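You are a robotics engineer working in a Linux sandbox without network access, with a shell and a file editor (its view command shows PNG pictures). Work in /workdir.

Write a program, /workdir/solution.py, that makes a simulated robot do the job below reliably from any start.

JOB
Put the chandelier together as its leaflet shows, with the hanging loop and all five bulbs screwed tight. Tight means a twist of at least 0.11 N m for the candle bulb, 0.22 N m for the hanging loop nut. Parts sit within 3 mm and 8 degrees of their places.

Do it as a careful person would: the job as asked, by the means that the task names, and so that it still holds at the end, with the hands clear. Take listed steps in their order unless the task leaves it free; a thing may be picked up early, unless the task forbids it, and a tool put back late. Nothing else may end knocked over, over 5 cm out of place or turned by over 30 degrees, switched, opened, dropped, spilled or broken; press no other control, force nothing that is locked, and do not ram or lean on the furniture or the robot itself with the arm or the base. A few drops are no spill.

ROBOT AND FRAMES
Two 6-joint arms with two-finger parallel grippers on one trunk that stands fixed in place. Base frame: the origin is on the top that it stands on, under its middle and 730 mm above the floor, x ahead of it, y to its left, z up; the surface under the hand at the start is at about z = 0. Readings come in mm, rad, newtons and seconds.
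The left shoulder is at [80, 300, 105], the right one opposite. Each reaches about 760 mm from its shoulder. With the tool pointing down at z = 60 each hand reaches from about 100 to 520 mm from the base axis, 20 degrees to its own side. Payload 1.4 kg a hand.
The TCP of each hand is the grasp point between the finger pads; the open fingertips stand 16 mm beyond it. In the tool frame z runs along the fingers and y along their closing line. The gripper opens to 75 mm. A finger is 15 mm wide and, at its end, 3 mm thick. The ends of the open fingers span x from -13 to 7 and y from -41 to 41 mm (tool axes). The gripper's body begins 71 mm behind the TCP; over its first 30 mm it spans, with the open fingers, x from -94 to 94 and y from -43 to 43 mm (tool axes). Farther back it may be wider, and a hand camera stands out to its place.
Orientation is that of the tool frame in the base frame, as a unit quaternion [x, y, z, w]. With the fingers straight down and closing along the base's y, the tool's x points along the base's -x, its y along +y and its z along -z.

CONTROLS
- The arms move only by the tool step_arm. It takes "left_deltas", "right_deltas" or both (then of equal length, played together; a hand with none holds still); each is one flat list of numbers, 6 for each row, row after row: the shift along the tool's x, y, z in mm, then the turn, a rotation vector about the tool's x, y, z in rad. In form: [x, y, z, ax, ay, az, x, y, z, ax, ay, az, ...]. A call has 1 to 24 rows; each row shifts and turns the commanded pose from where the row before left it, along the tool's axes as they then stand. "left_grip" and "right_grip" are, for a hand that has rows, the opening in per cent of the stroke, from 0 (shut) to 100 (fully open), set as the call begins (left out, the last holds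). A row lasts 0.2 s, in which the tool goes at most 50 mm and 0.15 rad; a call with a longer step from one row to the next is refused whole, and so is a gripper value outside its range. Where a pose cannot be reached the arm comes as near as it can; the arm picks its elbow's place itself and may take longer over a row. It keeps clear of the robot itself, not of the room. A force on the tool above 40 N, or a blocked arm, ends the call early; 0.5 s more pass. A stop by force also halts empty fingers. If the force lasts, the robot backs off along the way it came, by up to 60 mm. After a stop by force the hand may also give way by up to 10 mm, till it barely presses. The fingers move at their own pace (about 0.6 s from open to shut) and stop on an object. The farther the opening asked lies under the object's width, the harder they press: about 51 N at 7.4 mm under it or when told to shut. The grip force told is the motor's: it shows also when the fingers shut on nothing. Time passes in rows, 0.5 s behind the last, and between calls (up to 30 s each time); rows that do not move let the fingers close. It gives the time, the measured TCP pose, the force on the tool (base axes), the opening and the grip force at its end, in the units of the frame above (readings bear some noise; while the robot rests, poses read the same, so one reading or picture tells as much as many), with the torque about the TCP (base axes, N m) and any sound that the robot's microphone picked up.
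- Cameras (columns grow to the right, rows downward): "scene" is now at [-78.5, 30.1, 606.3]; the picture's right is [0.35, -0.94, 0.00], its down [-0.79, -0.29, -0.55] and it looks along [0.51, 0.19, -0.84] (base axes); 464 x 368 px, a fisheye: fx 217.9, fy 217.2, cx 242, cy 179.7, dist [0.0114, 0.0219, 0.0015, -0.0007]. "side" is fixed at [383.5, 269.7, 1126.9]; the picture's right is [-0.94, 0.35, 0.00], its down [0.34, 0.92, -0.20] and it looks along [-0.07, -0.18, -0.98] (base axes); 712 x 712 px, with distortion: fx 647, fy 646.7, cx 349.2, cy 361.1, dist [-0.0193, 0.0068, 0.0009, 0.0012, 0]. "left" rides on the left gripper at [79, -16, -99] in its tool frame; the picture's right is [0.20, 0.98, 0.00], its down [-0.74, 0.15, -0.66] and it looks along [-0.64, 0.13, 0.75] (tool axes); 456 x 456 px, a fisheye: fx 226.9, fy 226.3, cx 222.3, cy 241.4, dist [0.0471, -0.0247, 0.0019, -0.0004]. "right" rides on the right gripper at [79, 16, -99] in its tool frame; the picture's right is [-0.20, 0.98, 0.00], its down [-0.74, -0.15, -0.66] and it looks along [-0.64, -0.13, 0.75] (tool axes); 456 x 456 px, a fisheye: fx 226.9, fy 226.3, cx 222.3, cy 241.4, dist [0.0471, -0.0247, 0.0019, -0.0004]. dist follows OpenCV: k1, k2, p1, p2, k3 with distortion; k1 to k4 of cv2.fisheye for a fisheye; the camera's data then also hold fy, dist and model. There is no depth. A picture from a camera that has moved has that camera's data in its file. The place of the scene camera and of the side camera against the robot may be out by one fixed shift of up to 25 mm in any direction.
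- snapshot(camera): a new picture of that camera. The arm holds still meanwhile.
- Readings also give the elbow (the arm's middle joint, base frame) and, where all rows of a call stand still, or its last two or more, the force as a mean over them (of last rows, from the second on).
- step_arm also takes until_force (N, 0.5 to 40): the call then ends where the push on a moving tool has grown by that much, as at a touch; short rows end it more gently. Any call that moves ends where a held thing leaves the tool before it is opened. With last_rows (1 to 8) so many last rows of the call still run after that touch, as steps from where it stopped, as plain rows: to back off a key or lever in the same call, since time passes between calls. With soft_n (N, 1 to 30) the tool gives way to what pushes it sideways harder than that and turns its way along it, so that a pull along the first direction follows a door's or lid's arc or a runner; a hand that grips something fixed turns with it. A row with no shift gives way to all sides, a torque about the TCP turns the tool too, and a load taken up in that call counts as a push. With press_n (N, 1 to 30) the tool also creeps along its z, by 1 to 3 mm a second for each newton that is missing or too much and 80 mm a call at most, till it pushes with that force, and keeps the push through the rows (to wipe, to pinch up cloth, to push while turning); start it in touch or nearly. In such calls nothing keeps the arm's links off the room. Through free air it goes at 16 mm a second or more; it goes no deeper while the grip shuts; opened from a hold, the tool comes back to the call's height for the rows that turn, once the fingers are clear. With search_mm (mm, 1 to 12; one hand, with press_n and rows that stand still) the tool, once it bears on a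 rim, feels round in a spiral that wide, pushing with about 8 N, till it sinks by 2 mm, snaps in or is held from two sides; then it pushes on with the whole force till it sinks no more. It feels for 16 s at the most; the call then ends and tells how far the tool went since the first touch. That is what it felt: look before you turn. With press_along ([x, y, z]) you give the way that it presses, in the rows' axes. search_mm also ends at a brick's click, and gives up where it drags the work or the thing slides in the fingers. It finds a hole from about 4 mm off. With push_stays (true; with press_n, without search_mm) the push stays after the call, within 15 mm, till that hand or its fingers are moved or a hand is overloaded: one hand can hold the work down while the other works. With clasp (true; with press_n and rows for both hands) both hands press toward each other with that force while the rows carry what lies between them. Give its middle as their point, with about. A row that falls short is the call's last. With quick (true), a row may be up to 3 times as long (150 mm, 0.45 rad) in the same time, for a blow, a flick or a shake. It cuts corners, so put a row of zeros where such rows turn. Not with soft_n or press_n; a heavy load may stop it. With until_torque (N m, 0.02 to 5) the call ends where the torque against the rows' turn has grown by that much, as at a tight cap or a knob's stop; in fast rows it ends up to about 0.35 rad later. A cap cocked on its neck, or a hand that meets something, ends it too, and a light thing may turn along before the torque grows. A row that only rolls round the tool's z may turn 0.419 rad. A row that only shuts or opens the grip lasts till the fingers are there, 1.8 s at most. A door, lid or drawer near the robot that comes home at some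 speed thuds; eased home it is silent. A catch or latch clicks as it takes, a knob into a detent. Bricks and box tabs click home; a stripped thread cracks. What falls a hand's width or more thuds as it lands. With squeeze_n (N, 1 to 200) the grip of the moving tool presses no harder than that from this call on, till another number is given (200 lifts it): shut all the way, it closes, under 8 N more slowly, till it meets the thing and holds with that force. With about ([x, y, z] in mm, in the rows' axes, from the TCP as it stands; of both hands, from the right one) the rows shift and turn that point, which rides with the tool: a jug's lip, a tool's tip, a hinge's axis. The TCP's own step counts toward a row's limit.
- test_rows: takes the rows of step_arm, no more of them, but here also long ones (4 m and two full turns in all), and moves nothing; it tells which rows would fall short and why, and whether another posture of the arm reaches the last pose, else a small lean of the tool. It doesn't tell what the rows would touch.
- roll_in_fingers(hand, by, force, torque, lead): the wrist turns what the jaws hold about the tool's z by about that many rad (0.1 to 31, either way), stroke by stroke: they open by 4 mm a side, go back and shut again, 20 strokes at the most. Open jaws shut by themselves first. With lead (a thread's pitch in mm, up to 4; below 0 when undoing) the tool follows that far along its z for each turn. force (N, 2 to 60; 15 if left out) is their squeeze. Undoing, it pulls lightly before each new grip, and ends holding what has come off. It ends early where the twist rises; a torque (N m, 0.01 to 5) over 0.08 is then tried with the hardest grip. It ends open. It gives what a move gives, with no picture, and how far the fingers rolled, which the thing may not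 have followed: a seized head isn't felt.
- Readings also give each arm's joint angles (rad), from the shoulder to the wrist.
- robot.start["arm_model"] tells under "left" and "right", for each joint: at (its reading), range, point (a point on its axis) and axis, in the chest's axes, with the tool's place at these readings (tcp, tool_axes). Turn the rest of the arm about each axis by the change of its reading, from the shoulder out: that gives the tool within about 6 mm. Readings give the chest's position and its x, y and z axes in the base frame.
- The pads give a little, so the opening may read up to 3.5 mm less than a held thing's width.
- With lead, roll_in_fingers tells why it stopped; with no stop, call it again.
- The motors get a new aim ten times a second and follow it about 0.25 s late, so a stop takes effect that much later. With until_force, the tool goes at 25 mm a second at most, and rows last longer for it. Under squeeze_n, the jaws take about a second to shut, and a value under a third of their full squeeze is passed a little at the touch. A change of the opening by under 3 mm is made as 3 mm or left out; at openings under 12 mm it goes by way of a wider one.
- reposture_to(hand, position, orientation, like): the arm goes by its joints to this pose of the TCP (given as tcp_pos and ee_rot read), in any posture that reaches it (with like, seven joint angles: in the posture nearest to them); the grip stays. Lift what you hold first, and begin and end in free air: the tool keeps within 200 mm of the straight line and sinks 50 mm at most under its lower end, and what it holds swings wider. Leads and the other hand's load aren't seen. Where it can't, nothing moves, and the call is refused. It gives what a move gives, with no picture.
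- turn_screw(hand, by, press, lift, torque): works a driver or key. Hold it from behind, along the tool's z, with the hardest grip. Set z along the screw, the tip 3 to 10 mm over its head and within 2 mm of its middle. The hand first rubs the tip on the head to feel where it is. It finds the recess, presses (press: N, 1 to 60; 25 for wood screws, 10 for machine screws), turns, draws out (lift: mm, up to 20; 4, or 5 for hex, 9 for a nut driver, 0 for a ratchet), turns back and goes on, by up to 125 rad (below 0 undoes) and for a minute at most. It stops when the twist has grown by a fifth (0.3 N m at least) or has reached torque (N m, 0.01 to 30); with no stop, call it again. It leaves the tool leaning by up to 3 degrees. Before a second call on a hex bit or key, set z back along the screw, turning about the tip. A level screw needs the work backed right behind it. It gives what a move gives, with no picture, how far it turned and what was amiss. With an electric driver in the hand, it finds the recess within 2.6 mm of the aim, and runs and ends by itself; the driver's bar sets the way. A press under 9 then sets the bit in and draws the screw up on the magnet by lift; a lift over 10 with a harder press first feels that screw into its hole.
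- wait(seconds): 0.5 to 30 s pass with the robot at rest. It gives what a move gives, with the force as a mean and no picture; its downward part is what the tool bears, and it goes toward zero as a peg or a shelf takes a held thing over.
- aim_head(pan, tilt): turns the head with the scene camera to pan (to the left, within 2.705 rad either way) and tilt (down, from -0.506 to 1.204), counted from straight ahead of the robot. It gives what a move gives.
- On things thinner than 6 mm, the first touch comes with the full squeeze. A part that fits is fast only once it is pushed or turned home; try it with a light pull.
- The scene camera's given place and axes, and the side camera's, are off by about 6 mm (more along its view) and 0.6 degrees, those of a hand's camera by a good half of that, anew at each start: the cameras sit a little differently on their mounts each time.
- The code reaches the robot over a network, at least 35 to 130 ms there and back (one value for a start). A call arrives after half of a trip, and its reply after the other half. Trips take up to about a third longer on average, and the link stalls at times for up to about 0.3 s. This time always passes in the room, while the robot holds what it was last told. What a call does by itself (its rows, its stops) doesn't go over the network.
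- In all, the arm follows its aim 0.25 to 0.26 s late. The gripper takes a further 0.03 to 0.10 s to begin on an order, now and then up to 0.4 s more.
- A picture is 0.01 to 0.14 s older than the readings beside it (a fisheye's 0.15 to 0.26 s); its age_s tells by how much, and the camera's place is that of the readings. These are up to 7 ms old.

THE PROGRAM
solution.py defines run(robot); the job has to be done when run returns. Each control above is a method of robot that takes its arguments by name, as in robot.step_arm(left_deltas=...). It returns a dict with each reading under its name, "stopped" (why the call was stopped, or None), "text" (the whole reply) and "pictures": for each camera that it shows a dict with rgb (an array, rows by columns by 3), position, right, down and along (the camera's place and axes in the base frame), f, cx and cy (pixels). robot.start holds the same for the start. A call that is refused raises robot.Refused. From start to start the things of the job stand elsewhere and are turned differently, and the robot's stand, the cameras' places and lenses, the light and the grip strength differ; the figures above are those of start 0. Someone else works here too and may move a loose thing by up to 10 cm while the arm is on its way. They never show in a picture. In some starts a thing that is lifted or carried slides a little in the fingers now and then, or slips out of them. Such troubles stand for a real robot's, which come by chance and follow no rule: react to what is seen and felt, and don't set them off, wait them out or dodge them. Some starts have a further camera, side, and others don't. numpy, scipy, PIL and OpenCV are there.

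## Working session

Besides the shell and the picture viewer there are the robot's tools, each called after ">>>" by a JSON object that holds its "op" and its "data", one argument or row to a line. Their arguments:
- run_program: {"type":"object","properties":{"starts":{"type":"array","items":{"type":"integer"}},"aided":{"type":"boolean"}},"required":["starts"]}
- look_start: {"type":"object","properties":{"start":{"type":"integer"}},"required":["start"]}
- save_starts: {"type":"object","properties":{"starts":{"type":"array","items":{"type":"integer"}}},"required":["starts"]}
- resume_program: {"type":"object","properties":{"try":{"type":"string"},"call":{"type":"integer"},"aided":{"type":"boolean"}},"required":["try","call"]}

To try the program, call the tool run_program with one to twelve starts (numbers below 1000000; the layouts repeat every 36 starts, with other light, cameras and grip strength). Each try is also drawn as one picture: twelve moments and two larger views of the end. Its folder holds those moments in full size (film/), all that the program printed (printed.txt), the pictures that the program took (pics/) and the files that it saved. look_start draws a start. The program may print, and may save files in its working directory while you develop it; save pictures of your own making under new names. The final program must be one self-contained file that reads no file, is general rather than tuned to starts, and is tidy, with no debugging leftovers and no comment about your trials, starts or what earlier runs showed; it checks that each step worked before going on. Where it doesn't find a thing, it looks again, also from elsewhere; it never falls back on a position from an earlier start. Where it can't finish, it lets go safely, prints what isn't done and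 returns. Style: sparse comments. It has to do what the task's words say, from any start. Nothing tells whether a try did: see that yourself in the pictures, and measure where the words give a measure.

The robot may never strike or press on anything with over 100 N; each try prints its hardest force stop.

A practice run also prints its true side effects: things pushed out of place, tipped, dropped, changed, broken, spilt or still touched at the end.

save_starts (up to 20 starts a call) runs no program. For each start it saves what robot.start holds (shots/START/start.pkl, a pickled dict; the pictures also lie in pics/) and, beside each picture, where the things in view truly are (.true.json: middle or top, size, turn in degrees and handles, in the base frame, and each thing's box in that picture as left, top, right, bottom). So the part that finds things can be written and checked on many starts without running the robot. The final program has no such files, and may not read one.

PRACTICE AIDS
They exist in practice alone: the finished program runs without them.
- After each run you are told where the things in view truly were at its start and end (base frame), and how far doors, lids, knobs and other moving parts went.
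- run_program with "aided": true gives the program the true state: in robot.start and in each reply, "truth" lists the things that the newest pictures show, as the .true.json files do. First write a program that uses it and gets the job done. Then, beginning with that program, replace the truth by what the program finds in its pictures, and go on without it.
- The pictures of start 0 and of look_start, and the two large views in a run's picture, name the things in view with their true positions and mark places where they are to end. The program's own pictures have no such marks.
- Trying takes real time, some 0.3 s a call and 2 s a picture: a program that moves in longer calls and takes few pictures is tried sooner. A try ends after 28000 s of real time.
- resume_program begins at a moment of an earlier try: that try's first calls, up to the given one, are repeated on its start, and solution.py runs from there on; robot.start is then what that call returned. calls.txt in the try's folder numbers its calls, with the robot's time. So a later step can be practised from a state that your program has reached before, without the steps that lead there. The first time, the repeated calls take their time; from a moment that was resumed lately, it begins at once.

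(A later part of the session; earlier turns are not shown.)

```bash
cd /workdir && cat src/j_hands.py src/l_job.py
```

```text
# ---------------------------------------------------------------- taking, placing and screwing

STANDOFF = 42.0
FINE = np.array([0.35, 0.35, 1.0, 0.012, 0.012, 0.1])
COARSE = np.array([0.7, 0.7, 0.7, 0.03, 0.03, 0.03])

# How far aside a part may be when it is let into its seat.
LEEWAY = {"cup": 0.5, "sleeve": 0.5, "loop": 0.6, "bulb": 1.2}

# A moment that the joints' friction alone doesn't give, in N m.
RESISTING = 0.28


class Hands(Bench):

    def slide(self, arm, tool, speed=15.0, free=True):
        """Takes the tool straight to a pose."""
        line = arm.line(tool)
        self.make_room(arm, line, 2)
        done = arm.move(line, speed, free)
        self.est.set()
        if not done:
            raise Stuck(arm.reply["stopped"] or "the arm fell short")

    def settle(self, part):
        """Stands a part exactly upright on the top under it if it nearly is. Tells whether it was."""
        points = apply(part.pose, SKINS[part.kind])
        over = on_board(self.board, points)
        ground = BOARD_TOP * over.any()
        if part.kind == "cup" and abs(points[:, 2].min() - ground - 8) < 3:
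            ground += 8
        if abs(part.axis[2]) < 0.994 or over.any() != over.all() or abs(points[:, 2].min() - ground) > 4:
            return False
        axis = UP * np.sign(part.axis[2])
        part.pose = moved(part, part.pose, np.r_[0, 0, 0, np.cross(part.axis, axis)])
        part.pose = shift(0, 0, ground - apply(part.pose, SKINS[part.kind])[:, 2].min()) @ part.pose
        return True

    def close_in(self, arm, goal):
        """Corrects the open hand's pose by sight for as long as that helps. goal() gives the pose."""
        last = np.inf
        for _ in range(4):
            self.look(arm)
            error = offset(arm.tool, goal())
            size = norm(error / COARSE)
            note("grasp error", error)
            if size < 2.2 or 4.5 > size > 0.85 * last or not arm.adjust(arm.tool[:3, 3], error, COARSE, False):
                break
            last = size

    def take(self, pick):
        """Picks a part up."""
        arm, part, est, grips = pick.arm, pick.part, self.est, GRIPS[pick.part.kind]
        part.pose = pick.pose
        est.follow(None)
        self.go(arm, shift(STANDOFF * pick.way_in) @ pick.pose @ pick.hold, pick.opening)
        est.follow(part, None, *(((2.5, 2.5, 0.5), 0.01) if self.settle(part) else (2.5, 0.1)))
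        for distance in (14, 0):
            if not self.look(arm) and distance:
                raise Stuck(f"the {part.kind} isn't where it was")
            note("take", distance, offset(pick.pose, part.pose))
            pick.pose = part.pose
            if distance and not pick.find_ways(self.things()):
                raise Stuck("no room to grip")
            self.slide(arm, shift(distance * pick.way_in) @ part.pose @ pick.hold, free=distance > 0)
        self.close_in(arm, lambda: part.pose @ pick.hold)
        arm.set_grip(0, grips.squeeze)
        note("width", arm.opening, pick.width)
        if abs(arm.opening - pick.width + 1) > 4:
            raise Stuck("the grip missed")
        self.loose.remove(part)
        part.pose = shift(-arm.tool[:3, 1] * apply(inverse(arm.tool) @ part.pose, part.shape.centre)[1]) @ part.pose
        est.follow(part, arm.side, 1.0, 0.06)
        self.slide(arm, shift(STANDOFF * pick.way_up) @ arm.tool)
        self.check_hold(arm, [arm])
        note("in hand", untwist(inverse(pick.hold) @ inverse(part.pose) @ arm.tool))

    def holds(self, arm):
        return self.est.holder == arm.side and arm.opening > GRIPS[self.est.part.kind].widths.min() - 10

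    def check_hold(self, arm, eyes, wary=False):
        """Looks at the held part, and finds it again if it has slid in the fingers."""
        part, views = self.est.part, [self.snap(eye) for eye in eyes]
        seen = [self.track(view) for view in views]
        if self.holds(arm) and (wary or min(view.share for view in views) < 0.33):
            score, found = best_fit(part.kind, slides(part, arm.tool), views, self.things())
            note("refind", [v.share for v in views], score_at(part, views, self.things()), score, untwist(inverse(arm.tool) @ found.pose @ inverse(part.pose) @ arm.tool))
            if score > max(score_at(part, views, self.things()) + 0.05, LIKELY):
                part.pose = found.pose
                self.est.follow(part, arm.side, 1.0, 0.05)
                seen = [self.track(view) for view in views]
        if not any(seen) or not self.holds(arm):
            raise Stuck(f"the {part.kind} has slipped")

    def let_go(self, arm, opening):
        """Opens the fingers and draws them back."""
        arm.set_grip(opening)
        way, _ = way_out(arm, arm.tool, self.things(), opening)
        self.slide(arm, shift(STANDOFF * way) @ arm.tool, 20)

    def watch(self, arm, target, tools):
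        """Posts the other camera where it sees what this arm's own can't. Gives the arms that then see the target."""
        other = self.other(arm)
        sight = target - (tools[0] @ arm.mount)[:3, 3]
        things = self.things() + [t for q in arm.joints(np.array(tools))[0] for t in arm.body(q, 8)]
        tool = vantage(other, target, unit(np.cross(UP, sight)), things + arm.body(margin=8))
        route = tool is not None and other.route(other.joints(tool)[0], self.things(other))
        if not route:
            self.park(other)
            return [arm]
        if norm(offset(other.tool, tool)) > 1:
            other.move(route)
        note("watch", norm(target - (tool @ other.mount)[:3, 3]))
        return [other, arm]

    def misfit(self, goal):
        """The shift and turn that bring the followed part to a pose, apart from a turn about its axis."""
        part = self.est.part
        return np.r_[goal[:3, 3] - part.pose[:3, 3], np.cross(part.axis, goal[:3, 2])]

    def height(self, seat):
        return -self.misfit(seat.pose())[2]

    def bring(self, arm, goal, speed, free):
        """Takes the held part straight to a pose."""
        part = self.est.part
        self.slide(arm, nudged(part.pose, self.misfit(goal)) @ inverse(part.pose) @ arm.tool, speed, free)

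    def enter(self, arm, eyes, seat):
        """Lines the held part up with the mouth of its seat and lets it in, unless it has swung in the fingers."""
        est, pushes, tries, dither = self.est, 0, 0, EYE
        for count in range(36):
            self.check_hold(arm, eyes, count % 10 == 0 and len(eyes) > 1)
            error = self.misfit(dither @ seat.mouth)
            height, aside, lean = -error[2], norm(error[:2]), norm(error[3:])
            note("enter", error[:3], error[3:5] * 1000, est.x[72:75])
            if lean > 0.17:
                self.slide(arm, shift(0, 0, max(15 - height, 0)) @ arm.tool)
                return False
            if not seat.depth:
                self.bring(arm, seat.pose(-1), 8, False)
                return True
            if height < (-1.3 if seat.kind == "bulb" else -2.3) and aside < 2.5:
                return True
            tries += height < 5
            lined_up = height < 5 and aside < LEEWAY.get(seat.kind, 0.9) + 0.05 * tries and lean < 0.035 + 0.004 * tries
            if pushes == 1 or lined_up and not pushes:
                pushes += 1
                self.bring(arm, dither @ seat.pose(seat.depth - 5.5), 8, False)
                est.doubt_part(0.5, 0.03)
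                est.doubt(self.frame, 0.5)
                continue
            if pushes:
                pushes, tries, dither = 0, 0, shift(*RANDOM.normal(0, 0.3, 2), 0)
            if height > 12:
                self.bring(arm, seat.pose(seat.depth + 7), 15, True)
            else:
                goal = dither @ seat.pose(seat.depth + np.clip(height, 2, 3))
                tries += 3 * (not arm.adjust(est.part.pose[:3, 3], self.misfit(goal), FINE, height > 1.5))
            est.doubt_part(0.05, 0.002)
            est.doubt(self.frame, 0.02)
        raise Stuck("it doesn't go in")

    def hover(self, arm, seat):
        """Carries the held part to above its seat. Gives the arms that watch and the height at which to let go."""
        hold = inverse(self.est.part.pose) @ arm.tool
        cost, release = (x[0] for x in seat_efforts(arm, seat, hold[None], arm.opening + 2, self.things()))
        k = cost.argmin()
        if cost[k] == np.inf:
            raise Stuck("it is held the wrong way")
        tools = [seat.pose(height) @ HEADINGS[k] @ hold for height in (seat.depth + 20, release[k])]
        note("put on", cost[k], "release", release[k])
        self.go(arm, tools[0])
        self.est.doubt_part(0.4, 0.02)
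        return self.watch(arm, seat.mouth[:3, 3], tools) if seat.base is self.frame else [arm], release[k]

    def put_on(self, arm, seat):
        """Lowers the held part onto its seat; gives the arms that watch."""
        est = self.est
        for _ in range(3):
            eyes, release = self.hover(arm, seat)
            if self.enter(arm, eyes, seat):
                break
        else:
            raise Stuck("it keeps swinging in the fingers")
        height = seat.depth
        while height > release + 4:
            height = max(release, height - 45)
            self.bring(arm, seat.pose(height), 10, False)
            est.doubt_part(0.5, 0.03)
            est.doubt(self.frame, 1.0)
            seen = [self.look(eye) for eye in eyes]
            note("lower", height, self.misfit(seat.pose(height)) * [1, 1, 1, 1e3, 1e3, 0], seen, est.x[72:75])
        return eyes

    def put_down(self, arm, rest):
        est, part = self.est, self.est.part
        self.put_on(arm, rest)
        est.follow(None)
        self.loose.append(part)
        self.let_go(arm, widened(arm.opening + 2, WIDE))
        est.follow(part, None, 2.5, 0.15)
        if not self.look(arm):
            raise Stuck(f"the {part.kind} has rolled away")
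        note("put down", offset(rest.pose(), part.pose))
        est.follow(None)

    def mount(self, arm, seat):
        """Puts the held part on the frame and sees that it has come home."""
        est, part = self.est, self.est.part
        eyes = self.put_on(arm, seat)
        if seat.screwed:
            return self.screw(arm, seat)
        self.fix(part, seat)
        self.let_go(arm, widened(arm.opening + 2, NARROW + 2))
        del est.mounted[part]
        est.doubt(self.frame, 1.0)
        est.follow(part, "frame", (0.6, 0.6, 1.5), 0.03)
        seen = [self.look(eye) for eye in eyes]
        note("seated", self.misfit(seat.pose()), seen)
        if not any(seen) or norm(self.misfit(seat.pose())[:3]) > 2.8:
            raise Stuck("it hasn't come home")
        self.fix(part, seat)

    def fix(self, part, seat):
        self.est.follow(None)
        self.est.mounted[part] = seat.local @ turn(2, seat.spin(part))
        self.est.set()

    def swings(self, arm, seat, tilts, headings):
        """Tool poses for turning the followed part."""
        return seat.pose(max(self.height(seat), 0)) @ turn(2, headings) @ hold_at(THREADS[seat.kind].grip, tilts)

    def best_swing(self, arm, seat):
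        """The longest clockwise stroke that an arm has on the followed part: its angle, tilt and first heading."""
        tilts, headings = np.radians(np.arange(20, 76, 5)), np.arange(72) * np.pi / 36
        tools = self.swings(arm, seat, tilts[:, None], headings)
        cost = effort(arm, tools, self.things() + self.other(arm).body(self.parking(self.other(arm))), 52)
        angles = swing_counts(cost < 4) * np.pi / 36
        if seat.kind == "loop":
            # The fingers have to meet either the nut or both sides of the ring.
            angles[abs(abs(tools[..., :3, 1] @ self.est.part.pose[:3, 0]) - 0.56) < 0.23] = 0
        i, j = np.unravel_index((angles - 0.12 * np.minimum(cost, 99) - 0.1 * abs(tilts[:, None] - 0.85)).argmax(), cost.shape)
        return angles[i, j], tilts[i], headings[j]

    def regrip(self, arm, seat, may_swap):
        """Takes a new hold for turning; gives the arm that has it."""
        est, opening = self.est, 54
        options = {a: self.best_swing(a, seat) for a in self.arms.values() if a is arm or may_swap}
        new = max(options, key=lambda a: options[a][0] * (1.35 if a is arm else 1))
        angle, tilt, heading = options[new]
        note("regrip", new.side, np.degrees(options[new]))
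        if angle < 0.3:
            raise Stuck("no room to turn it")
        way = None
        if arm:
            arm.set_grip(opening)
            self.thread_on(seat, 0)
            now = inverse(seat.pose()) @ arm.tool
            first = np.arctan2(-now[2, 0], -now[2, 2]), heading - (heading - np.arctan2(-now[0, 1], now[1, 1]) + 1.5) % (2 * np.pi) + 1.5
            way = self.swings(arm, seat, *np.linspace(first, (tilt, heading), 20).T)
        if new is arm and effort(arm, way[2:], self.things(arm), opening).max() < np.inf:
            arm.move(arm.joints(way)[0], 13)
        else:
            tool = self.swings(new, seat, tilt, heading)
            self.loose.append(est.part)
            try:
                if arm:
                    self.let_go(arm, opening)
                self.park(self.other(new))
                way, _ = way_out(new, tool, self.things(), opening)
                self.go(new, shift(STANDOFF * way) @ tool, opening)
            finally:
                self.loose.remove(est.part)
            for distance in (14, 0):
                self.look(new)
                self.slide(new, shift(distance * way) @ self.swings(new, seat, tilt, heading))
        est.doubt(self.frame, 0.5)
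        self.close_in(new, lambda: self.swings(new, seat, tilt, heading))
        new.set_grip(0, self.squeeze(seat))
        note("width", new.opening)
        if new.opening < 15:
            raise Stuck(f"the {seat.kind} has come off")
        return new

    def squeeze(self, seat):
        return THREADS[seat.kind].squeeze if self.height(seat) < 3 else GRIPS[seat.kind].squeeze

    def room_to_turn(self, arm, seat):
        axis, angles = seat.pose(), np.arange(1, 40) * 0.08
        cost = effort(arm, axis @ turn(2, -angles) @ inverse(axis) @ arm.tool, self.things(arm), arm.opening + 4)
        return 0.08 * np.argmax(np.r_[cost, 99] > 6)

    def thread_on(self, seat, turned):
        """Reckons where the followed part is on its thread after a turn."""
        part, thread, height = self.est.part, THREADS[seat.kind], self.height(seat)
        height = min(max(height - thread.lead * turned, min(height, 0)), thread.start)
        part.pose = seat.pose(height) @ turn(2, seat.spin(part) - turned)
        self.est.follow(part, "frame", (0.25, 0.25, 0.4), (0.012, 0.012, 0.15))

    def stroke(self, arm, seat, angle, speed, sink, steer=0, **options):
        """Turns the gripped part clockwise. Gives the moment read at the end, or None if it was stopped."""
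        start, before, axis = arm.tool, self.frame.pose, seat.pose()
        share = np.linspace(0, 1, int(angle / 0.12) + 2)[1:]
        drift = np.outer(share, steer - THREADS[seat.kind].lead * angle * UP) - sink * UP
        tools = shift(drift) @ axis @ turn(2, -angle * share) @ inverse(axis) @ start
        done = arm.move(arm.joints(tools)[0], speed, False, **options)
        turned = -offset(start, arm.tool)[5]
        self.thread_on(seat, turned)
        self.est.doubt(self.frame, 3.0)
        seen = self.look(arm)
        note("stroke", done, "%.0f/%.0f" % (np.degrees(turned), np.degrees(angle)), "height", self.height(seat), "dragged",
             -np.degrees(offset(before, self.frame.pose)[5]), seen, self.misfit(seat.pose())[:2], self.est.x[72:75], arm.reply[arm.side + "_moment"][2], arm.opening)
        return arm.reply[arm.side + "_moment"][2] if done else None

    def screw(self, arm, seat):
        """Turns the followed part home and tightens it. arm holds it, if any does."""
        est, thread = self.est, THREADS[seat.kind]
        self.thread_on(seat, 0)
        if arm:
            self.park(self.other(arm))
        if self.stand is None:
            self.stand = self.frame.pose
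        first, total, moment, slips = self.height(seat), 0.0, 0.0, 0
        while slips < 3 and (moment or 0) < thread.tight:
            room = self.room_to_turn(arm, seat) if arm and arm.opening > 15 else 0
            if room < 0.25:
                arm = self.regrip(arm, seat, arm is None or total > 2.5)
                room = max(self.room_to_turn(arm, seat), 0.25)
            height, counted, stood = self.height(seat), first - thread.lead * total, self.frame.pose
            if counted < height - 5:
                raise Stuck("the thread doesn't take")
            free = (np.clip(counted, height - 1.5, height) - thread.near) / thread.lead
            if free > 0.3 and moment is not None and moment < RESISTING:
                # The soft arm drags the frame about, so each stroke leans back toward where it stood.
                angle, strayed = min(room, free), offset(self.stand @ seat.local, seat.pose())[:3]
                steer = -strayed * angle / max(4, norm(strayed) / 2.5)
                moment = self.stroke(arm, seat, angle, 13, 0.5 if total else 1.5, steer, until_torque=0.45)
            else:
                if arm.squeeze < self.squeeze(seat):
                    arm.set_grip(0, self.squeeze(seat))
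                angle = min(room, 0.16 if (moment or 0) > 0.2 else 0.33)
                moment = self.stroke(arm, seat, angle, 3, thread.press + 8 * slips)
                slips += (moment or 0) > RESISTING and offset(self.frame.pose, stood)[5] > 0.05
            total += angle
        if self.height(seat) > 2.8:
            raise Stuck("it jams on its thread")
        self.fix(est.part, seat)
        self.let_go(arm, 54)


# ---------------------------------------------------------------- the job

ATTEMPTS = 5
INSPECTED = ("foot", "vase", "ball", "neck", "loop")


class Job(Hands):

    def seats(self):
        """The places of the parts, in the leaflet's order."""
        out, z = [], HUB_TOP
        for kind in INSPECTED:
            out.append(Seat(kind, self.frame, shift(0, 0, z), STEM_TOP - z))
            z += SKINS[kind][:, 2].max()
        spots = [apply(turn(2, k * 0.4 * np.pi), (ARM_SPAN, 0, 0)) for k in range(5)]
        spots.sort(key=lambda p: -apply(self.frame.pose, p)[0])
        for kind, z in (("cup", COLLAR_TOP), ("sleeve", COLLAR_TOP + 2.7), ("bulb", SOCKET_TOP - 11)):
            out += [Seat(kind, self.frame, shift(x, y, z), SOCKET_TOP - z) for x, y, _ in spots]
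        return out

    def inspect(self, part):
        """Makes out from close by how a part lies."""
        views, others = self.close_ups(part.centre), self.things(without=part)
        if not views:
            return
        score, found = make_out(part, views, others)
        note("inspect", part.kind, score, offset(part.pose, found.pose), np.degrees(np.arccos(found.axis[2])))
        if score < 0.22:
            self.loose.remove(part)
            raise Stuck(f"the {part.kind} isn't where it was")
        part.pose = found.pose

    def find_on(self, seat):
        """Looks whether a part is on its seat already, and if so follows it."""
        views = self.close_ups(apply(seat.pose(), SHAPES[seat.kind].centre))
        spins = turn(2, np.arange(4 if seat.kind == "loop" else 1) * np.pi / 4)
        poses = [seat.pose(height) @ R for height in np.arange(0, seat.depth, 7) for R in spins]
        score, part = best_fit(seat.kind, poses, views, self.things())
        note("find on", score, offset(seat.pose(), part.pose))
        if score > 0.22 + angle_between(part.axis, UP) and norm(offset(seat.pose(), part.pose)[:2]) < 4:
            self.est.follow(part, "frame", 0.5, 0.02)
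            return part
        return None

    def free_hands(self):
        """Puts down what is held and takes both hands out of the way."""
        est = self.est
        for arm in self.arms.values():
            if self.holds(arm):
                self.set_aside(arm)
        est.follow(None)
        for arm in self.arms.values():
            opening = max(arm.opening, min(arm.opening + 14, STROKE), 40)
            if arm.clearance(arm.posture, self.things(), opening)[0] < 20 or arm.grip == 0:
                self.let_go(arm, opening)
        for arm in self.arms.values():
            self.park(arm)

    def set_aside(self, arm):
        part = self.est.part
        hold, points = inverse(part.pose) @ arm.tool, apply(part.pose, SKINS[part.kind])
        if lift := next((h for h in range(0, 150, 10) if self.frame.distance(points + h * UP).min() > 5), 0):
            self.slide(arm, shift(0, 0, lift) @ arm.tool, 10, False)
        for gap in (0, 5, 12, 25):
            rests = [Seat(part.kind, self.board, shift(0, 0, gap) @ r.local, r.depth) for r in Planner(self).rests(part)]
            costs = [seat_efforts(arm, rest, hold[None], arm.opening + 2, self.things())[0].min() for rest in rests]
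            if min(costs, default=np.inf) < np.inf:
                return self.put_down(arm, rests[np.argmin(costs + RANDOM.uniform(0, 1, len(costs)))])
        raise Stuck("no place to put it down")

    def leave(self):
        """Frees the hands; if that fails, lowers what is held as far as it goes and lets go there."""
        try:
            self.free_hands()
        except Stuck:
            for arm in filter(self.holds, self.arms.values()):
                qs, room = arm.joints(shift(0, 0, -np.arange(0, 400, 4)) @ arm.tool)
                free = (room > 0) & (arm.clearance(qs, self.things(arm), cargo=self.cargo(arm)) > 2)
                arm.move(qs[:max(free.argmin(), 1)], 15, False)
            self.est.follow(None)
            for arm in self.arms.values():
                arm.set_grip(STROKE)
                self.park(arm)

    def next_pick(self, seat, detours, scatter):
        parts = [p for p in self.loose if p.kind == seat.kind]
        if not parts:
            raise Stuck(f"no {seat.kind} in sight")
        if seat.kind in INSPECTED:
            self.inspect(parts[0])
        for depth in (0, 3, 6):
            self.allow_touch(depth)
            if pick := Planner(self).choose(seat, detours, scatter):
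                note("PICK", pick.part.kind, pick.arm.side, pick.cost, "direct" if pick.seat is seat else "relay", depth,
                     pick.part.centre, np.degrees(np.arctan2(-pick.hold[2, 0], -pick.hold[2, 2])))
                return pick
        raise Stuck("no way to grip it and put it on")

    def fetch(self, seat, scatter=0):
        """Gets a part onto a seat, by way of other places if need be. Scatter varies the choice of grip."""
        for detours in (True, True, True, False, False):
            try:
                pick = self.next_pick(seat, detours, scatter)
                self.take(pick)
            finally:
                self.allow_touch(0)
            if pick.seat is seat:
                return self.mount(pick.arm, seat)
            self.put_down(pick.arm, pick.seat)
        raise Stuck("no good grip")

    def fill(self, seat):
        """Tells whether the seat could be filled."""
        for attempt in range(ATTEMPTS):
            try:
                if attempt:
                    self.free_hands()
                    if part := self.find_on(seat):
                        self.finish(part, seat)
                        return True
                    self.take_stock(True)
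                self.fetch(seat, 2 * max(attempt - 1, 0))
                return True
            except Stuck as trouble:
                print(f"{seat.kind}: {trouble}")
                note("TROUBLE", trouble)
        return False

    def finish(self, part, seat):
        """Brings home a part that is on its seat already."""
        if seat.screwed:
            return self.screw(None, seat)
        if self.height(seat) > 2.8:
            self.est.follow(None)
            self.loose.append(part)
            return self.fetch(seat)
        self.fix(part, seat)
```

```bash
cd /workdir && cat src/e_model.py src/f_search.py
```

```text
# ---------------------------------------------------------------- what the arms truly do

ZERO, SAG, PLAY, BASE, MOUNT, LOCAL = (slice(6 * i, 6 * i + 6) for i in range(6))
USUAL_ERRORS = np.r_[[0] * 6, 0, 1, 2, 6, 13, 20, -3.5, -1, -0.6, -1.6, -2, -2, 0, 0, 0, 0, -10, 0, [0] * 12] / 1000
ERROR_SPREAD = np.r_[0.018, 0.015, 0.022, 0.035, 0.04, 0.05, 1e-5, 0.001, 0.003, 0.005, 0.008, 0.02, [0.001] * 6,
                     2.5, 2.5, 2.5, [0.009] * 3, 3, 3, 8, [0.006] * 3, 0.001, 0.001, 0.0012, 0.002, 0.002, 0.002]
MASSES = [(1, 1.3, (0, 0, 132)), (2, 1.0, (122, 0, 30)), (3, 0.45, (0, 0, -44)), (4, 0.35, (0, 0, 0)),
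          (5, 0.75, (-9, 0, -76))]


def load(side, q):
    """The torque of gravity on each joint, in N m."""
    poses = link_poses(side, q)
    torque = np.zeros(6)
    for link, mass, centre in MASSES:
        for j in range(link + 1):
            arm = apply(poses[link], centre) - poses[j][:3, 3]
            torque[j] += np.cross(arm, -0.00981 * mass * UP) @ poses[j][:3, AXES[j]]
    return torque


def about(pivot, point):
    """Converts a shift of pivot and a turn about it into those of point."""
    out = np.eye(6)
    out[:3, 3:] = np.cross(point - pivot, np.eye(3))
    return out


class ArmModel:
    """Maps joint readings to true poses, given the arm's errors."""

    def __init__(self, side, mount):
        self.side, self.told_mount = side, mount
        self.errors = USUAL_ERRORS.copy()
        self.q, self.strain, self.opening = np.zeros(6), np.zeros(6), 75.0

    @property
    def base(self):
        pivot = shift(shoulder(self.side) * [1, 1, 0])
        return pivot @ twist(self.errors[BASE]) @ inverse(pivot)

    @property
    def mount(self):
        return self.told_mount @ twist(self.errors[MOUNT])

    @property
    def posture(self):
        """The true joint angles."""
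        return self.q + self.deviation(self.q, self.strain)

    @property
    def tool(self):
        return self.base @ forward(self.side, self.posture)

    def deviation(self, q, strain):
        e = self.errors
        return e[ZERO] + e[SAG] * load(self.side, q) + e[PLAY] * strain + e[LOCAL]

    def joints(self, tool):
        return solve_joints(self.side, inverse(self.base) @ tool, self.errors[ZERO])

    def rates(self, point):
        """How a point that rides on the tool shifts and turns with each error."""
        J = about(forward(self.side, self.q)[:3, 3], point) @ jacobian(self.side, self.q)
        return np.hstack([J, J * load(self.side, self.q), J * self.strain,
                          about(shoulder(self.side) * [1, 1, 0], point), np.zeros((6, 6)), J])

    def body(self, q=None, margin=0.0):
        """The arm as things."""
        poses = self.base @ np.array(link_poses(self.side, self.posture if q is None else q))
        placed = [(UPPER_ARM, poses[1]), (FOREARM, poses[2] @ turn(1, 1.331)), (WRIST, poses[3] @ shift(22, 0, 0)),
                  (CAMERA, poses[6] @ shift(camera_place(self.side) * [0, 1, 0]))]
        return [Thing(*p, margin=margin) for p in placed] + hand_things(poses[6], self.opening, margin)


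class Estimate:
    """A Kalman filter over both arms' errors and the poses of the frame, the board and one part."""
    PLACES = {"left": slice(0, 36), "right": slice(36, 72), "frame": slice(72, 75), "board": slice(75, 78),
              "part": slice(78, 84)}
    SIZE = 84

    def __init__(self, models):
        self.models = models
        self.frame, self.board = Thing(FRAME, EYE, "frame", 1.5), Thing(BOARD, EYE, "board")
        self.landmarks, self.last, self.mounted = [], {}, {}
        self.jig = {Thing(shape, T, *(("peg", 0.0) if k else ("slab", -1.5))): T for k, (shape, T, _) in enumerate(BOARD.members)}
        self.part, self.holder, self.anchor = None, None, EYE
        self.cov = np.diag(np.r_[ERROR_SPREAD, ERROR_SPREAD, [1, 1, 0.01] * 2, np.ones(6)] ** 2)
        self.set(np.r_[USUAL_ERRORS, USUAL_ERRORS, np.zeros(12)])

    def set(self, x=None):
        self.x = self.x if x is None else x
        for side, model in self.models.items():
            model.errors = self.x[self.PLACES[side]]
        for thing in (self.frame, self.board):
            u, v, yaw = self.x[self.PLACES[thing.kind]]
            thing.pose = shift(u, v, BOARD_TOP) @ turn(2, yaw)
        for base, riders in ((self.frame, self.mounted), (self.board, self.jig)):
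            for thing, place in riders.items():
                thing.pose = base.pose @ place
        if self.part:
            self.part.pose = self.carrier() @ moved(self.part, self.anchor, self.x[self.PLACES["part"]])

    def carrier(self):
        if self.holder in self.models:
            return self.models[self.holder].tool
        return self.frame.pose if self.holder else EYE

    def find_mount(self, side, view):
        """Finds from the fingers' silhouettes how a camera sits on its hand."""
        model, k = self.models[side], np.arange(self.SIZE)[self.PLACES[side]][MOUNT]
        hand = hand_things(EYE, model.opening)

        def terms_at(x, reach, spacing):
            view.pose, terms = model.told_mount @ twist(x), []
            for finger in hand[:2]:
                edges = Edges(view, finger, reach, hand, spacing)
                edges.crease |= finger.hides(view.eye + 2.5 * (edges.points + edges.normals - view.eye), view.eye, -0.2)
                edges.strength[edges.crease] = 0
                terms.append((edges, -edges.rates(view.eye) @ np.kron(np.eye(2), view.pose[:3, :3])))
            return terms

        fit = max((Fit(terms_at, self.cov[np.ix_(k, k)], 30, 0.15) for _ in range(3)), key=Fit.support)
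        self.x[k], self.cov[np.ix_(k, k)] = fit.x, np.linalg.inv(fit.info)
        self.set()

    def doubt_arm(self, side, times):
        k = np.arange(self.SIZE)[self.PLACES[side]][LOCAL]
        self.cov[k, k] += (times * ERROR_SPREAD[LOCAL]) ** 2

    def put(self, thing, place, mm):
        self.x[self.PLACES[thing.kind]] = place
        self.set()
        self.doubt(thing, mm)
        if thing not in self.landmarks:
            self.landmarks.append(thing)

    def doubt(self, thing, mm):
        """Allows for a landmark having moved by about so much."""
        k = self.PLACES[thing.kind]
        self.cov[k, k] += np.diag([mm, mm, mm / (150 if thing is self.frame else 400)]) ** 2

    def follow(self, part, holder=None, mm=2.0, rad=0.06):
        """Tracks this part from now on: at rest, in a hand or on the frame."""
        k = self.PLACES["part"]
        self.part, self.holder = part, holder
        self.x[k] = self.cov[k] = self.cov[:, k] = 0
        self.cov[k, k] = np.eye(6) * 1e-8
        if part:
            self.anchor = inverse(self.carrier()) @ part.pose
            self.doubt_part(mm, rad)

    def doubt_part(self, mm, rad):
        k = self.PLACES["part"]
        self.cov[k, k] += freedom(self.part.kind, inverse(self.carrier()) @ self.part.pose, mm, rad)

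    def travel(self, side):
        """The part of an arm's error that depends on its posture fades as it moves."""
        q = self.models[side].q
        keep = np.exp(-norm(q - self.last.get(side, q)) / 0.6 - 0.03)
        self.last[side] = q
        k = np.arange(self.SIZE)[self.PLACES[side]][LOCAL]
        self.x[k] *= keep
        self.cov[k] *= keep
        self.cov[:, k] *= keep
        self.cov[k, k] += (1 - keep ** 2) * ERROR_SPREAD[LOCAL] ** 2
        self.set()

    def pose_view(self, view):
        model = self.models[view.side]
        tool = model.tool
        view.pose = tool @ model.mount
        view.blockers = hand_things(tool, model.opening) + view.other_arm

    def part_rates(self):
        rates = np.zeros((6, self.SIZE))
        rates[:, self.PLACES["part"]] = np.kron(np.eye(2), self.carrier()[:3, :3])
        if self.holder in self.models:
            rates[:, self.PLACES[self.holder]] = self.models[self.holder].rates(self.part.centre)
        elif self.holder:
            rates[:, self.PLACES["frame"]] = about(self.frame.pose[:3, 3], self.part.centre)[:, [0, 1, 5]]
        return rates

    def terms(self, view, others, reach, spacing):
        self.pose_view(view)
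        arm, tracked = self.PLACES[view.side], self.landmarks + [self.part] * bool(self.part)
        others = [t for t in (*tracked, *self.mounted, *others) if t is not self.board]
        camera = np.zeros((6, self.SIZE))
        camera[:, arm] = self.models[view.side].rates(view.eye)
        camera[:, arm][:, MOUNT] = np.kron(np.eye(2), view.pose[:3, :3])
        terms = []
        for thing in tracked:
            edges = Edges(view, thing, reach, others + list(self.jig) * (thing is self.part), spacing)
            rates = -edges.rates(view.eye) @ camera
            if thing is self.part:
                rates += edges.rates(thing.centre) @ self.part_rates()
            else:
                rates[:, self.PLACES[thing.kind]] = edges.rates(thing.pose[:3, 3])[:, [0, 1, 5]]
            terms.append((edges, rates))
        return terms

    def trial(self, view, others=()):
        """Fits the landmarks and the part to a picture, without taking the result over."""
        start, cov = self.x.copy(), self.cov

        def terms_at(x, reach, spacing):
            self.set(start + x)
            return self.terms(view, others, reach, spacing)

        spreads = [np.percentile(((r @ cov) * r).sum(1), 80) for e, r in terms_at(0, 0.5, 12) if e.count]
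        fit = Fit(terms_at, cov, np.clip(2.5 * np.sqrt(max(spreads, default=0)) + 1.5, 2.5, 24), 0.5)
        self.set(start)
        self.pose_view(view)
        return fit

    def accept(self, view, fit):
        self.set(self.x + fit.x)
        cov = np.linalg.inv(fit.info)
        self.cov = (cov + cov.T) / 2
        self.pose_view(view)


# ---------------------------------------------------------------- finding things

CELL = 3.0
CORNER = np.array([-30.0, -720.0])
CELLS = (288, 480)
LEVELS = np.arange(6.0, 67, BOARD_TOP)
SURE, LIKELY = 0.4, 0.25


def plan_points(z, stride=1):
    i, j = (np.mgrid[:CELLS[0]:stride, :CELLS[1]:stride] + (stride - 1) / 2) * CELL
    return np.stack([i + CORNER[0], j + CORNER[1], np.full(i.shape, z)], -1)


class Plan:
    """Level slices through the scene, on which the views vote with the colours they see."""

    def __init__(self, views, levels, others=()):
        self.views, self.levels, self.maps, self.cache = views, levels, [], {}
        middle = plan_points(np.mean(levels), 6)
        self.weights = []
        for view in views:
            near = norm(middle - view.eye, axis=-1)
            seen = near < 750
            seen[seen] = view.sees(middle[seen], others)
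            weight = cv2.erode(seen * (view.eye[2] / near * 300 / near) ** 2, np.ones((2, 2)))
            self.weights.append(cv2.resize(weight.astype(np.float32), CELLS[::-1]))
            self.maps.append([view.project(plan_points(z, 4)).astype(np.float32) for z in levels])

    def slices(self, finishes):
        key = tuple(finishes)
        if key not in self.cache:
            total = np.zeros((len(self.levels), *CELLS), np.float32)
            for view, weight, maps in zip(self.views, self.weights, self.maps):
                chance = view.chance(finishes)
                for layer, pixels in zip(total, maps):
                    layer += weight * cv2.remap(chance, cv2.resize(pixels, CELLS[::-1]), None, cv2.INTER_LINEAR)
            self.cache[key] = total / (sum(self.weights) + 0.05)
        return self.cache[key]

    def vote(self, shape, finishes, attitude, yaws, band=(5, 13)):
        """How well the shape, so posed and turned by the best of yaws, fits at each cell; and that yaw."""
        n = int((shape.radius + norm(apply(attitude, shape.centre)[:2]) + band[1]) / CELL)
        grid = np.mgrid[-n:n + 1, -n:n + 1, :1].transpose(3, 1, 2, 0) * CELL
        d = shape.distance(apply(inverse(attitude), grid + self.levels[:, None, None, None] * UP))
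        inside, around = d < 1.5, (d > band[0]) & (d < band[1])
        kernels = (inside / max(inside.sum(), 1) - around / around.sum()).astype(np.float32)
        best, which = np.full(CELLS, -1, np.float32), np.zeros(CELLS, np.float32)
        for yaw in yaws:
            spin = cv2.getRotationMatrix2D((n, n), np.degrees(yaw), 1)
            score = sum(cv2.filter2D(layer, -1, cv2.warpAffine(k, spin, k.shape), borderType=cv2.BORDER_CONSTANT)
                        for layer, k in zip(self.slices(finishes), kernels) if k.any())
            which[score > best] = yaw
            best = np.maximum(best, score)
        return best, which

    def best_place(self, shape, finishes, z, yaws, allowed=True, band=(5, 13)):
        score, yaw = self.vote(shape, finishes, shift(0, 0, z), yaws, band)
        cell = np.unravel_index((score * allowed).argmax(), CELLS)
        return np.r_[CORNER + np.multiply(cell, CELL), yaw[cell]]


def attitudes(kind, tumbled):
    """The ways a part can rest on a level top, each with the headings worth trying."""
    headings = np.arange(16) * np.pi / 8
    tilts = {"vase": [0, 1.87], "ball": [0, 1.571], "sleeve": [0, 1.571], "bulb": [1.6], "loop": [0, 1.84]}.get(kind, [0])
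    if tumbled and kind in ("foot", "vase", "neck", "cup"):
        tilts = tilts + [np.pi]
    out = []
    for tilt in tilts:
        T = turn(1, tilt)
        low = apply(T, SKINS[kind])[:, 2].min()
        count = 16 if np.sin(tilt) > 0.5 and kind not in ("ball", "sleeve") else 1
        count = 8 if (kind, tilt) in (("loop", 0), ("sleeve", 1.571)) else count
        out.append((shift(-apply(T, SHAPES[kind].centre) * [1, 1, 0] - UP * low) @ T, headings[:count]))
    return out


def all_attitudes(part):
    """The part's pose with its axis in all directions."""
    rise = np.linspace(1, 0 if part.kind == "ball" else -1, 40)
    axes = np.stack([np.sqrt(1 - rise ** 2) * f(2.4 * np.arange(40)) for f in (np.cos, np.sin)] + [rise], 1)
    return [along(part.centre, axis) @ turn(2, np.pi / 2) @ shift(-part.shape.centre) for axis in axes]


def on_board(board, points, margin=0.0):
    return (abs(apply(inverse(board.pose), points)[..., :2]) < BOARD_SIZE + margin).all(-1)


def peaks(score, least, count):
    top = (score >= cv2.dilate(score, np.ones((9, 9)))) & (score > least)
    cells = np.argwhere(top)[np.argsort(-score[top])]
    return [tuple(c) for c in cells[:count]]


def candidates(plan, board, kind, allowed, count, tumbled):
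    """Likely poses of parts of one kind: for each spot, one pose per attitude, the best first."""
    high = on_board(board, plan_points(0))
    scores, yaws, poses = [], [], []
    for T, headings in attitudes(kind, tumbled):
        low, up = (plan.vote(SHAPES[kind], FINISHES[kind], shift(0, 0, z) @ T, headings) for z in (0, BOARD_TOP))
        scores.append(np.where(high, up[0], low[0]))
        yaws.append(np.where(high, up[1], low[1]))
        poses.append(T)
    out = []
    for i, j in peaks(np.max(scores, 0) * allowed, 0.06, count):
        found = []
        for score, yaw, T in zip(scores, yaws, poses):
            i0, j0 = max(i - 4, 0), max(j - 4, 0)
            window = score[i0:i + 5, j0:j + 5]
            cell = tuple(np.add(np.unravel_index(window.argmax(), window.shape), (i0, j0)))
            place = shift(*(CORNER + np.multiply(cell, CELL)), BOARD_TOP * high[cell])
            found.append((float(score[cell]), place @ turn(2, yaw[cell]) @ T))
        out.append(sorted(found, key=lambda f: -f[0]))
    return out


def freedom(kind, pose, mm, rad):
    """Covariance of a part's pose; a turn about its own axis matters only for the loop."""
    across = np.eye(3) - (0 if kind == "loop" else 0.97) * np.outer(pose[:3, 2], pose[:3, 2])
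    cov = np.diag(np.r_[np.ones(3) * mm, np.ones(3) * rad]) ** 2
    cov[3:, 3:] = across @ cov[3:, 3:] @ across
    return cov


def moved(thing, pose, x):
    """The pose after a shift and a turn about the thing's centre."""
    middle = shift(thing.shape.centre)
    return nudged(pose @ middle, x) @ inverse(middle)


def fit_thing(thing, views, others, cov, reach):
    start = thing.pose

    def terms_at(x, reach, spacing):
        thing.pose = moved(thing, start, x)
        edges = [Edges(view, thing, reach, others, spacing) for view in views]
        return [(e, e.rates(thing.centre)) for e in edges]

    fit = Fit(terms_at, cov, reach, 0.5)
    thing.pose = moved(thing, start, fit.x)
    return fit


def coloured(thing, views, others=()):
    """The share of a part that shows its own colour."""
    points, shares = apply(thing.pose, SKINS[thing.kind][::2]), []
    for view in views:
        pixels = view.project(points[view.sees(points, [o for o in others if o is not thing])]).round().astype(int)
        shares += list(view.chances[FINISHES[thing.kind][0], pixels[:, 1], pixels[:, 0]] / 255)
    return np.mean(shares) if shares else 0.0


def nearest_views(views, point, others, count):
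    probes = point + np.r_[np.eye(3), -np.eye(3)] * 12
    share = np.array([v.sees(probes, others).mean() / norm(v.eye - point) for v in views])
    return [views[i] for i in np.argsort(-share)[:count] if share[i] > 0]


def is_apart(part, things):
    return all(norm(t.centre - part.centre) > 20 and t.distance(part.centre) > 4 for t in things)


def find_parts(views, board, wanted, known, tumbled, least):
    """Finds up to the wanted number of each kind, beside the known things. Also gives the guesses that fell short."""
    plan = Plan(views, LEVELS, known)
    allowed = cv2.blur(plan.slices([PLY, PINE])[0], (25, 25)) > 0.25
    jig = [Thing(shape, board.pose @ T) for shape, T, _ in BOARD.members]
    parts, doubtful, guesses = [], [], []
    for kind, count in wanted.items():
        spots = candidates(plan, board, kind, allowed, count + (7 if FINISHES[kind] == [BRASS] else 3), tumbled)
        guesses += [(spot[0][0], kind, [T for vote, T in spot if vote > 0.5 * spot[0][0]]) for spot in spots]

    def is_wanted(part):
        return sum(t.kind == part.kind for t in parts) < wanted[part.kind] and is_apart(part, known + parts)

    for x, y in PEGS[3][1]:
        cup = Thing(SHAPES["cup"], board.pose @ shift(x, y, 8), "cup")
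        if is_wanted(cup) and coloured(cup, nearest_views(views, cup.centre, known, 4), known) > 0.42:
            parts.append(cup)
    for vote, kind, poses in sorted(guesses, key=lambda g: -g[0]):
        part, others = Thing(SHAPES[kind], poses[0], kind), known + parts + jig
        if not is_wanted(part) or not (near := nearest_views(views, part.centre, others, 4)):
            continue
        sight = unit((part.centre - np.mean([view.eye for view in near], 0)) * [1, 1, 0])
        score, part = best_fit(kind, poses, near, others)
        if score < SURE:
            score, part = best_fit(kind, [part.pose] + [shift(d * sight) @ T for d in (-24, -12, 12) for T in poses], near, others)
        note("guess", kind, vote, score, part.centre)
        if score > least and is_wanted(part):
            parts.append(part)
        elif score + vote / 2 > 0.22:
            doubtful.append((score + vote / 2, part))
    return parts, [part for _, part in sorted(doubtful, key=lambda d: -d[0]) if is_wanted(part)]


def find_leaflet(views, others):
    front = box((0, -210, 0), (24, 210, 12), PAPER)
    plan = Plan(views, np.array([8.0]), others)
    x, y, yaw = plan.best_place(front, [GLASS, CREAM], 0, np.linspace(-0.6, 0.6, 25), plan_points(0)[..., 0] > 450)
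    leaflet = Thing(LEAFLET, shift(x, y, 0) @ turn(2, yaw), "leaflet")
    cov = np.diag([12, 20, 0.1, 1e-3, 1e-3, 0.04]) ** 2
    fit_thing(leaflet, nearest_views(views, leaflet.centre, others, 3), others, cov, 12)
    return leaflet


def best_fit(kind, poses, views, others):
    """The best score of a part that is fitted from each of these poses, and that part."""
    results, middle = [], shift(SHAPES[kind].centre)
    if kind in ("bulb", "vase"):
        poses = poses + [nudged(T @ middle, np.r_[0, 0, 0, 0, 0, np.pi]) @ inverse(middle) for T in poses if T[2, 2] < 0.5]
    for pose in poses:
        part = Thing(SHAPES[kind], pose, kind)
        wide = np.clip(1500 / min((norm(v.eye - part.centre) for v in views), default=500), 7, 12)
        for mm, rad, reach in ((4, 0.3 if FINISHES[kind] == [BRASS] else 0.2, wide), (1.5, 0.12, 2.5)):
            fit = fit_thing(part, views, others, freedom(kind, part.pose, mm, rad), reach)
        results.append((fit.support()[0] * np.sqrt(coloured(part, views, others)), part))
    return max(results, key=lambda r: r[0])


def score_at(part, views, others):
    """The score of a part as it is posed."""
    fit = fit_thing(Thing(part.shape, part.pose), views, others, freedom(part.kind, part.pose, 0.05, 1e-3), 2.5)
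    return fit.support()[0] * np.sqrt(coloured(part, views, others))


def bore_contrast(part, view, others):
    """How much darker than its rim a part's bore looks, from 0 to 1."""
    end = UP * (part.axis @ (view.eye - part.centre) > 0) * 2 * part.shape.centre[2]
    circle = turn(2, np.arange(12) * np.pi / 6)[:, :3, 0]
    points = apply(part.pose, np.r_[2.5 * circle, 7.2 * circle] + end)
    if part.kind == "loop" or not view.sees(points, others).all() or part.hides(points, view.eye).any():
        return 0
    bore, rim = np.log(view.sample(view.project(points)).sum(1) + 0.01).reshape(2, -1)
    return np.clip(np.median(rim) - bore.mean(), 0, 1)


def make_out(part, views, others):
    """Like best_fit, from all the ways in which a part may rest on the table or the others, about where it is."""
    near, middle = [t for t in others if t.distance(part.centre) < 80], shift(part.shape.centre)

    def gap(pose):
        points = apply(pose, SKINS[part.kind])
        return min([points[:, 2].min(), *(t.distance(points).min() for t in near)])

    def tried(pose):
        for _ in range(3):
            pose = shift(0, 0, -np.clip(gap(pose), -5, 5)) @ pose
        score, found = best_fit(part.kind, [pose], views, others)
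        score *= 1 + np.mean([bore_contrast(found, view, others) for view in views])
        misfit = gap(found.pose)
        return score / (1 + (max(abs(misfit) - 2, 0) / (4 if misfit < 0 else 10)) ** 2), found

    results = [tried(pose) for pose in [part.pose] + all_attitudes(part)]
    for scatter in (1, 2, 1, 2, 1):
        results.sort(key=lambda r: -r[0])
        poses = [found.pose @ middle @ flip @ inverse(middle) for _, found in results[:3] for flip in (EYE, FLIP) * 2]
        results += [tried(moved(part, pose, scatter * RANDOM.normal(0, [2] * 3 + [0.1] * 3))) for pose in poses]
    return max(results, key=lambda r: r[0])


def slides(part, tool):
    """Poses to which a held part may have slid and swung between the pads."""
    local = inverse(tool) @ part.pose
    pads = shift(local[:3, 3] + local[:3, 2] * ((8 * UP - local[:3, 3]) @ local[:3, 2]))
    moves = shift(RANDOM.normal(0, (4, 0, 4), (25, 3))) @ turn(1, np.linspace(-0.9, 0.9, 25))
    return [part.pose, *(tool @ pads @ moves @ inverse(pads) @ local)]
```

```bash
cd /workdir && cat dev/r_full.py dev/r_a.py dev/r_b.py dev/mk.sh dev/lg dev/ed.py; cat dev/hooks.py | head -80; ls runs | tail -30
```

```text
def work(b,first=0,only=None,limit=1e9):
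    dead=set()
    for k,seat in enumerate(b.order):
        if k<first or only and k not in only or (seat.kind in INSPECTED and 'column' in dead) or k>=10 and k%5 in dead: continue
        if LOG['clock']>limit: break
        b.at=k; checkpoint(b,'SEAT %d %s'%(k,seat.kind))
        if not b.fill(seat):
            note('FAILED',k,seat.kind); dead.add('column' if seat.kind in INSPECTED else k%5)
            b.leave()
            if len(dead)>1: break
    b.leave(); checkpoint(b,'END')
def guarded(robot,f):
    import traceback
    robot=Proxy(robot); LOG['save']=True
    try: f(robot)
    except Exception:
        traceback.print_exc(file=sys.stdout,limit=-3); note('CRASH',traceback.format_exc())
def fresh(robot):
    b=Job(robot); b.survey(); b.order=b.seats(); note('found',{k:n for k in COUNTS if (n:=sum(p.kind==k for p in b.loose))!=COUNTS[k]}); return b
def run(robot):
    global ATTEMPTS; ATTEMPTS=3
    guarded(robot,lambda r: work(fresh(r)))
def probe(b,seat):
    part=list(b.est.mounted)[-1]; place=b.est.mounted.pop(part); b.loose.append(part)
    try:
        views=b.close_ups(apply(seat.pose(), SHAPES[seat.kind].centre))
    finally: b.loose.remove(part)
    cu=b.close_ups; b.close_ups=lambda t:views
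    note('PROBE',seat.kind,bool(b.find_on(seat))); del b.close_ups
    b.est.follow(None); b.est.mounted[part]=place
def column(robot):
    b=fresh(robot)
    for k,seat in enumerate(b.order[:5]):
        b.at=k; checkpoint(b,'SEAT %d %s'%(k,seat.kind))
        if k==4: Job.screw=lambda s,arm,seat:(s.fix(s.est.part,seat),s.let_go(arm,54))
        if not b.fill(seat): note('FAILED',k,seat.kind); break
        if k==start_no()%4: probe(b,seat)
    b.leave(); checkpoint(b,'END')
def run(robot):
    global ATTEMPTS; ATTEMPTS=3
    guarded(robot,column)
#!/bin/sh
# dev build: source + hooks + the given run() file
cd /workdir && cat src/*.py dev/hooks.py dev/r_full.py "$1" > solution.py && python3 -m py_compile solution.py && rm -rf __pycache__
#!/bin/bash
# lg run start first last
awk -v a=$3 -v b=$4 '{n=substr($1,2)+0; if(n>=a&&n<=b)print}' /workdir/runs/$(printf %03d $1)_start$2/log.txt | sed -E 's/ +/ /g; s/np\.(True|False)_/\1/g' | cut -c1-${5:-130}
def sub(path,*pairs):
    path='/workdir/src/'+path+'.py' if '/' not in path else path
    s=open(path).read()
    for a,b in pairs:
        assert s.count(a)==1,(path,a,s.count(a))
        s=s.replace(a,b)
    open(path,'w').write(s)
# development hooks: appended after the source
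import pickle,io,time,os,sys
np.set_printoptions(precision=2,suppress=True,linewidth=170)
LOG=dict(calls=0,views=0,clock=0,t0=time.process_time())
def note(*a):
    def f(x):
        if isinstance(x,(float,np.floating)): return '%.2f'%x
        if isinstance(x,tuple): return '('+' '.join(map(f,x))+')'
        return str(x)
    line=' '.join([f"[{LOG['calls']} {LOG['clock']:.0f}s]",*map(f,a)])
    with open('log.txt','a') as out: print(line,file=out)
    if a[0] in ('FAILED',): print(line,flush=True)
def _static():
    out={}
    def add(name,s):
        out[name]=s
        if isinstance(s,Group):
            for i,(m,_,_) in enumerate(s.members): add(f'{name}.{i}',m)
    for k,v in list(globals().items()):
        if isinstance(v,(Lathe,Tube,Block,Group)) and k.isupper(): add(k,v)
    for k,v in SHAPES.items(): add('S'+k,v)
    for k,v in FINGERS.items(): add(f'F{k}',v)
    return out
STATIC=_static(); IDS={id(v):k for k,v in STATIC.items()}
class _P(pickle.Pickler):
    def persistent_id(s,o):
        if isinstance(o,Proxy): return 'robot'
        if isinstance(o,type) and globals().get(o.__name__) is o and o.__module__==Thing.__module__: return 'C:'+o.__name__
        return IDS.get(id(o))
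def dump(o,path):
    with open(path,'wb') as f: _P(f).dump(o)
def undump(path,robot=None):
    class U(pickle.Unpickler):
        def persistent_load(s,k): return robot if k=='robot' else globals()[k[2:]] if k.startswith('C:') else STATIC[k]
    with open(path,'rb') as f: return U(f).load()
def slim(view):
    v=View.__new__(View); v.__dict__={k:x for k,x in view.__dict__.items() if k!='chances'}; return v
def start_no(): return int(os.getcwd().split('start')[-1].split('_')[0])
def record(bench,view,fit):
    if not LOG.get('save'): return
    est=bench.est; LOG['views']+=1; n=LOG['calls']
    v=slim(view); v.rgb=cv2.imencode('.png',view.rgb)[1]
    sup={k:fit.support(s) for k,s in (('frame',FRAME),('board',BOARD),('part',est.part.shape if est.part else HUB))}
    with open('views%03d.pkl'%(LOG['views']//80),'ab') as f: _P(f).dump(dict(n=n,view=v,part=est.part,frame=est.frame,mounted=list(est.mounted),loose=bench.loose,sup=sup,x=est.x))
class Proxy:
    def __init__(s,robot): s._r=robot; s.start=robot.start; s.Refused=robot.Refused
    def __getattr__(s,name):
        f=getattr(s._r,name)
        def call(**k):
            r=f(**k); LOG['calls']+=1; LOG['clock']=r.get('clock',LOG['clock'])
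            if name!='snapshot':
                with open('texts.txt','a') as out: print(LOG['calls'],name,{a:b for a,b in k.items() if 'deltas' not in a},r.get('text'),file=out)
            if r.get('stopped'): note('STOPPED',name,r['stopped'])
            for l in r.get('text','').splitlines():
                if name!='snapshot' and not l.startswith(('left_','right_','clock','chest','head')) and 'joints allow' not in l and not l.startswith('stop'): note('TEXT',l[:200])
            return r
        return call
def _key(r): return '%.1f %s'%(r['clock'],np.round(r['right_joint angles'][:2]+r['left_joint angles'][:2],2).tolist())
def checkpoint(job,label=''):
    for a in job.arms.values(): a.reply={k:v for k,v in a.reply.items() if k!='pictures'}
    dump(job,f"ck_{LOG['calls']}.pkl"); note('checkpoint',label,'cpu %.0f'%(time.process_time()-LOG['t0']))
def resume(robot,*options):
    """options: (run, call, clock); the one whose clock fits is taken"""
    run,call,_=min(options,key=lambda o:abs(o[2]-robot.start['clock'])); print('resumed',run,call,robot.start['clock'])
    LOG['calls']=call; b=undump(f'/workdir/runs/{run}/ck_{call}.pkl',robot)
    fixup(b,run)
    return b
def fixup(b,run):
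    b.__dict__.setdefault('stand',None); b.__dict__.setdefault('guesses',[])
    for a in b.arms.values(): a.__dict__.setdefault('unsure',np.zeros(6,bool)); a.__dict__.setdefault('squeeze',200)
    if int(run[:3])<20:
        for p in b.loose:
            if p.kind=='loop': p.pose=p.pose@turn(2,-np.pi/2)
        for k,t in enumerate(b.est.jig): t.kind='peg' if k else 'slab'
    return b
_move=Arm.move
def _traced(self,postures,speed=40.0,free=True,**o):
    p0,a0,b0=self.posture,self.aim.copy(),self.band.copy(); n=LOG['calls']; r=_move(self,postures,speed,free,**o); g=np.array(postures[-1])
    e=offset(self.base@forward(self.side,g),self.tool); f=lambda x:' '.join('%5.0f'%v for v in x*1000)
    with open('moves.txt','a') as out: print('%4d %s v%2.0f %s| q %s | go %s | miss %s | lag %s | band %s | mm %s'%(LOG['calls'],self.side[0],speed,'F' if free else 'c',' '.join('%5.2f'%v for v in g),f(g-p0),f(self.posture-g),f(self.aim-self.q),' '.join('%2.0f'%v for v in b0*1000),e[:3].round(1)),self.reply.get(self.side+'_ft_force'),file=out)
021_start18
021_start19
021_start20
021_start21
021_start22
021_start23
021_start24
021_start25
022_start26
022_start27
022_start28
022_start29
022_start30
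022_start31
022_start32
022_start33
023_start29
023_start31
024_start29
024_start37
024_start38
024_start39
024_start40
024_start41
024_start42
024_start43
024_start44
024_start45
024_start46
024_start47
```

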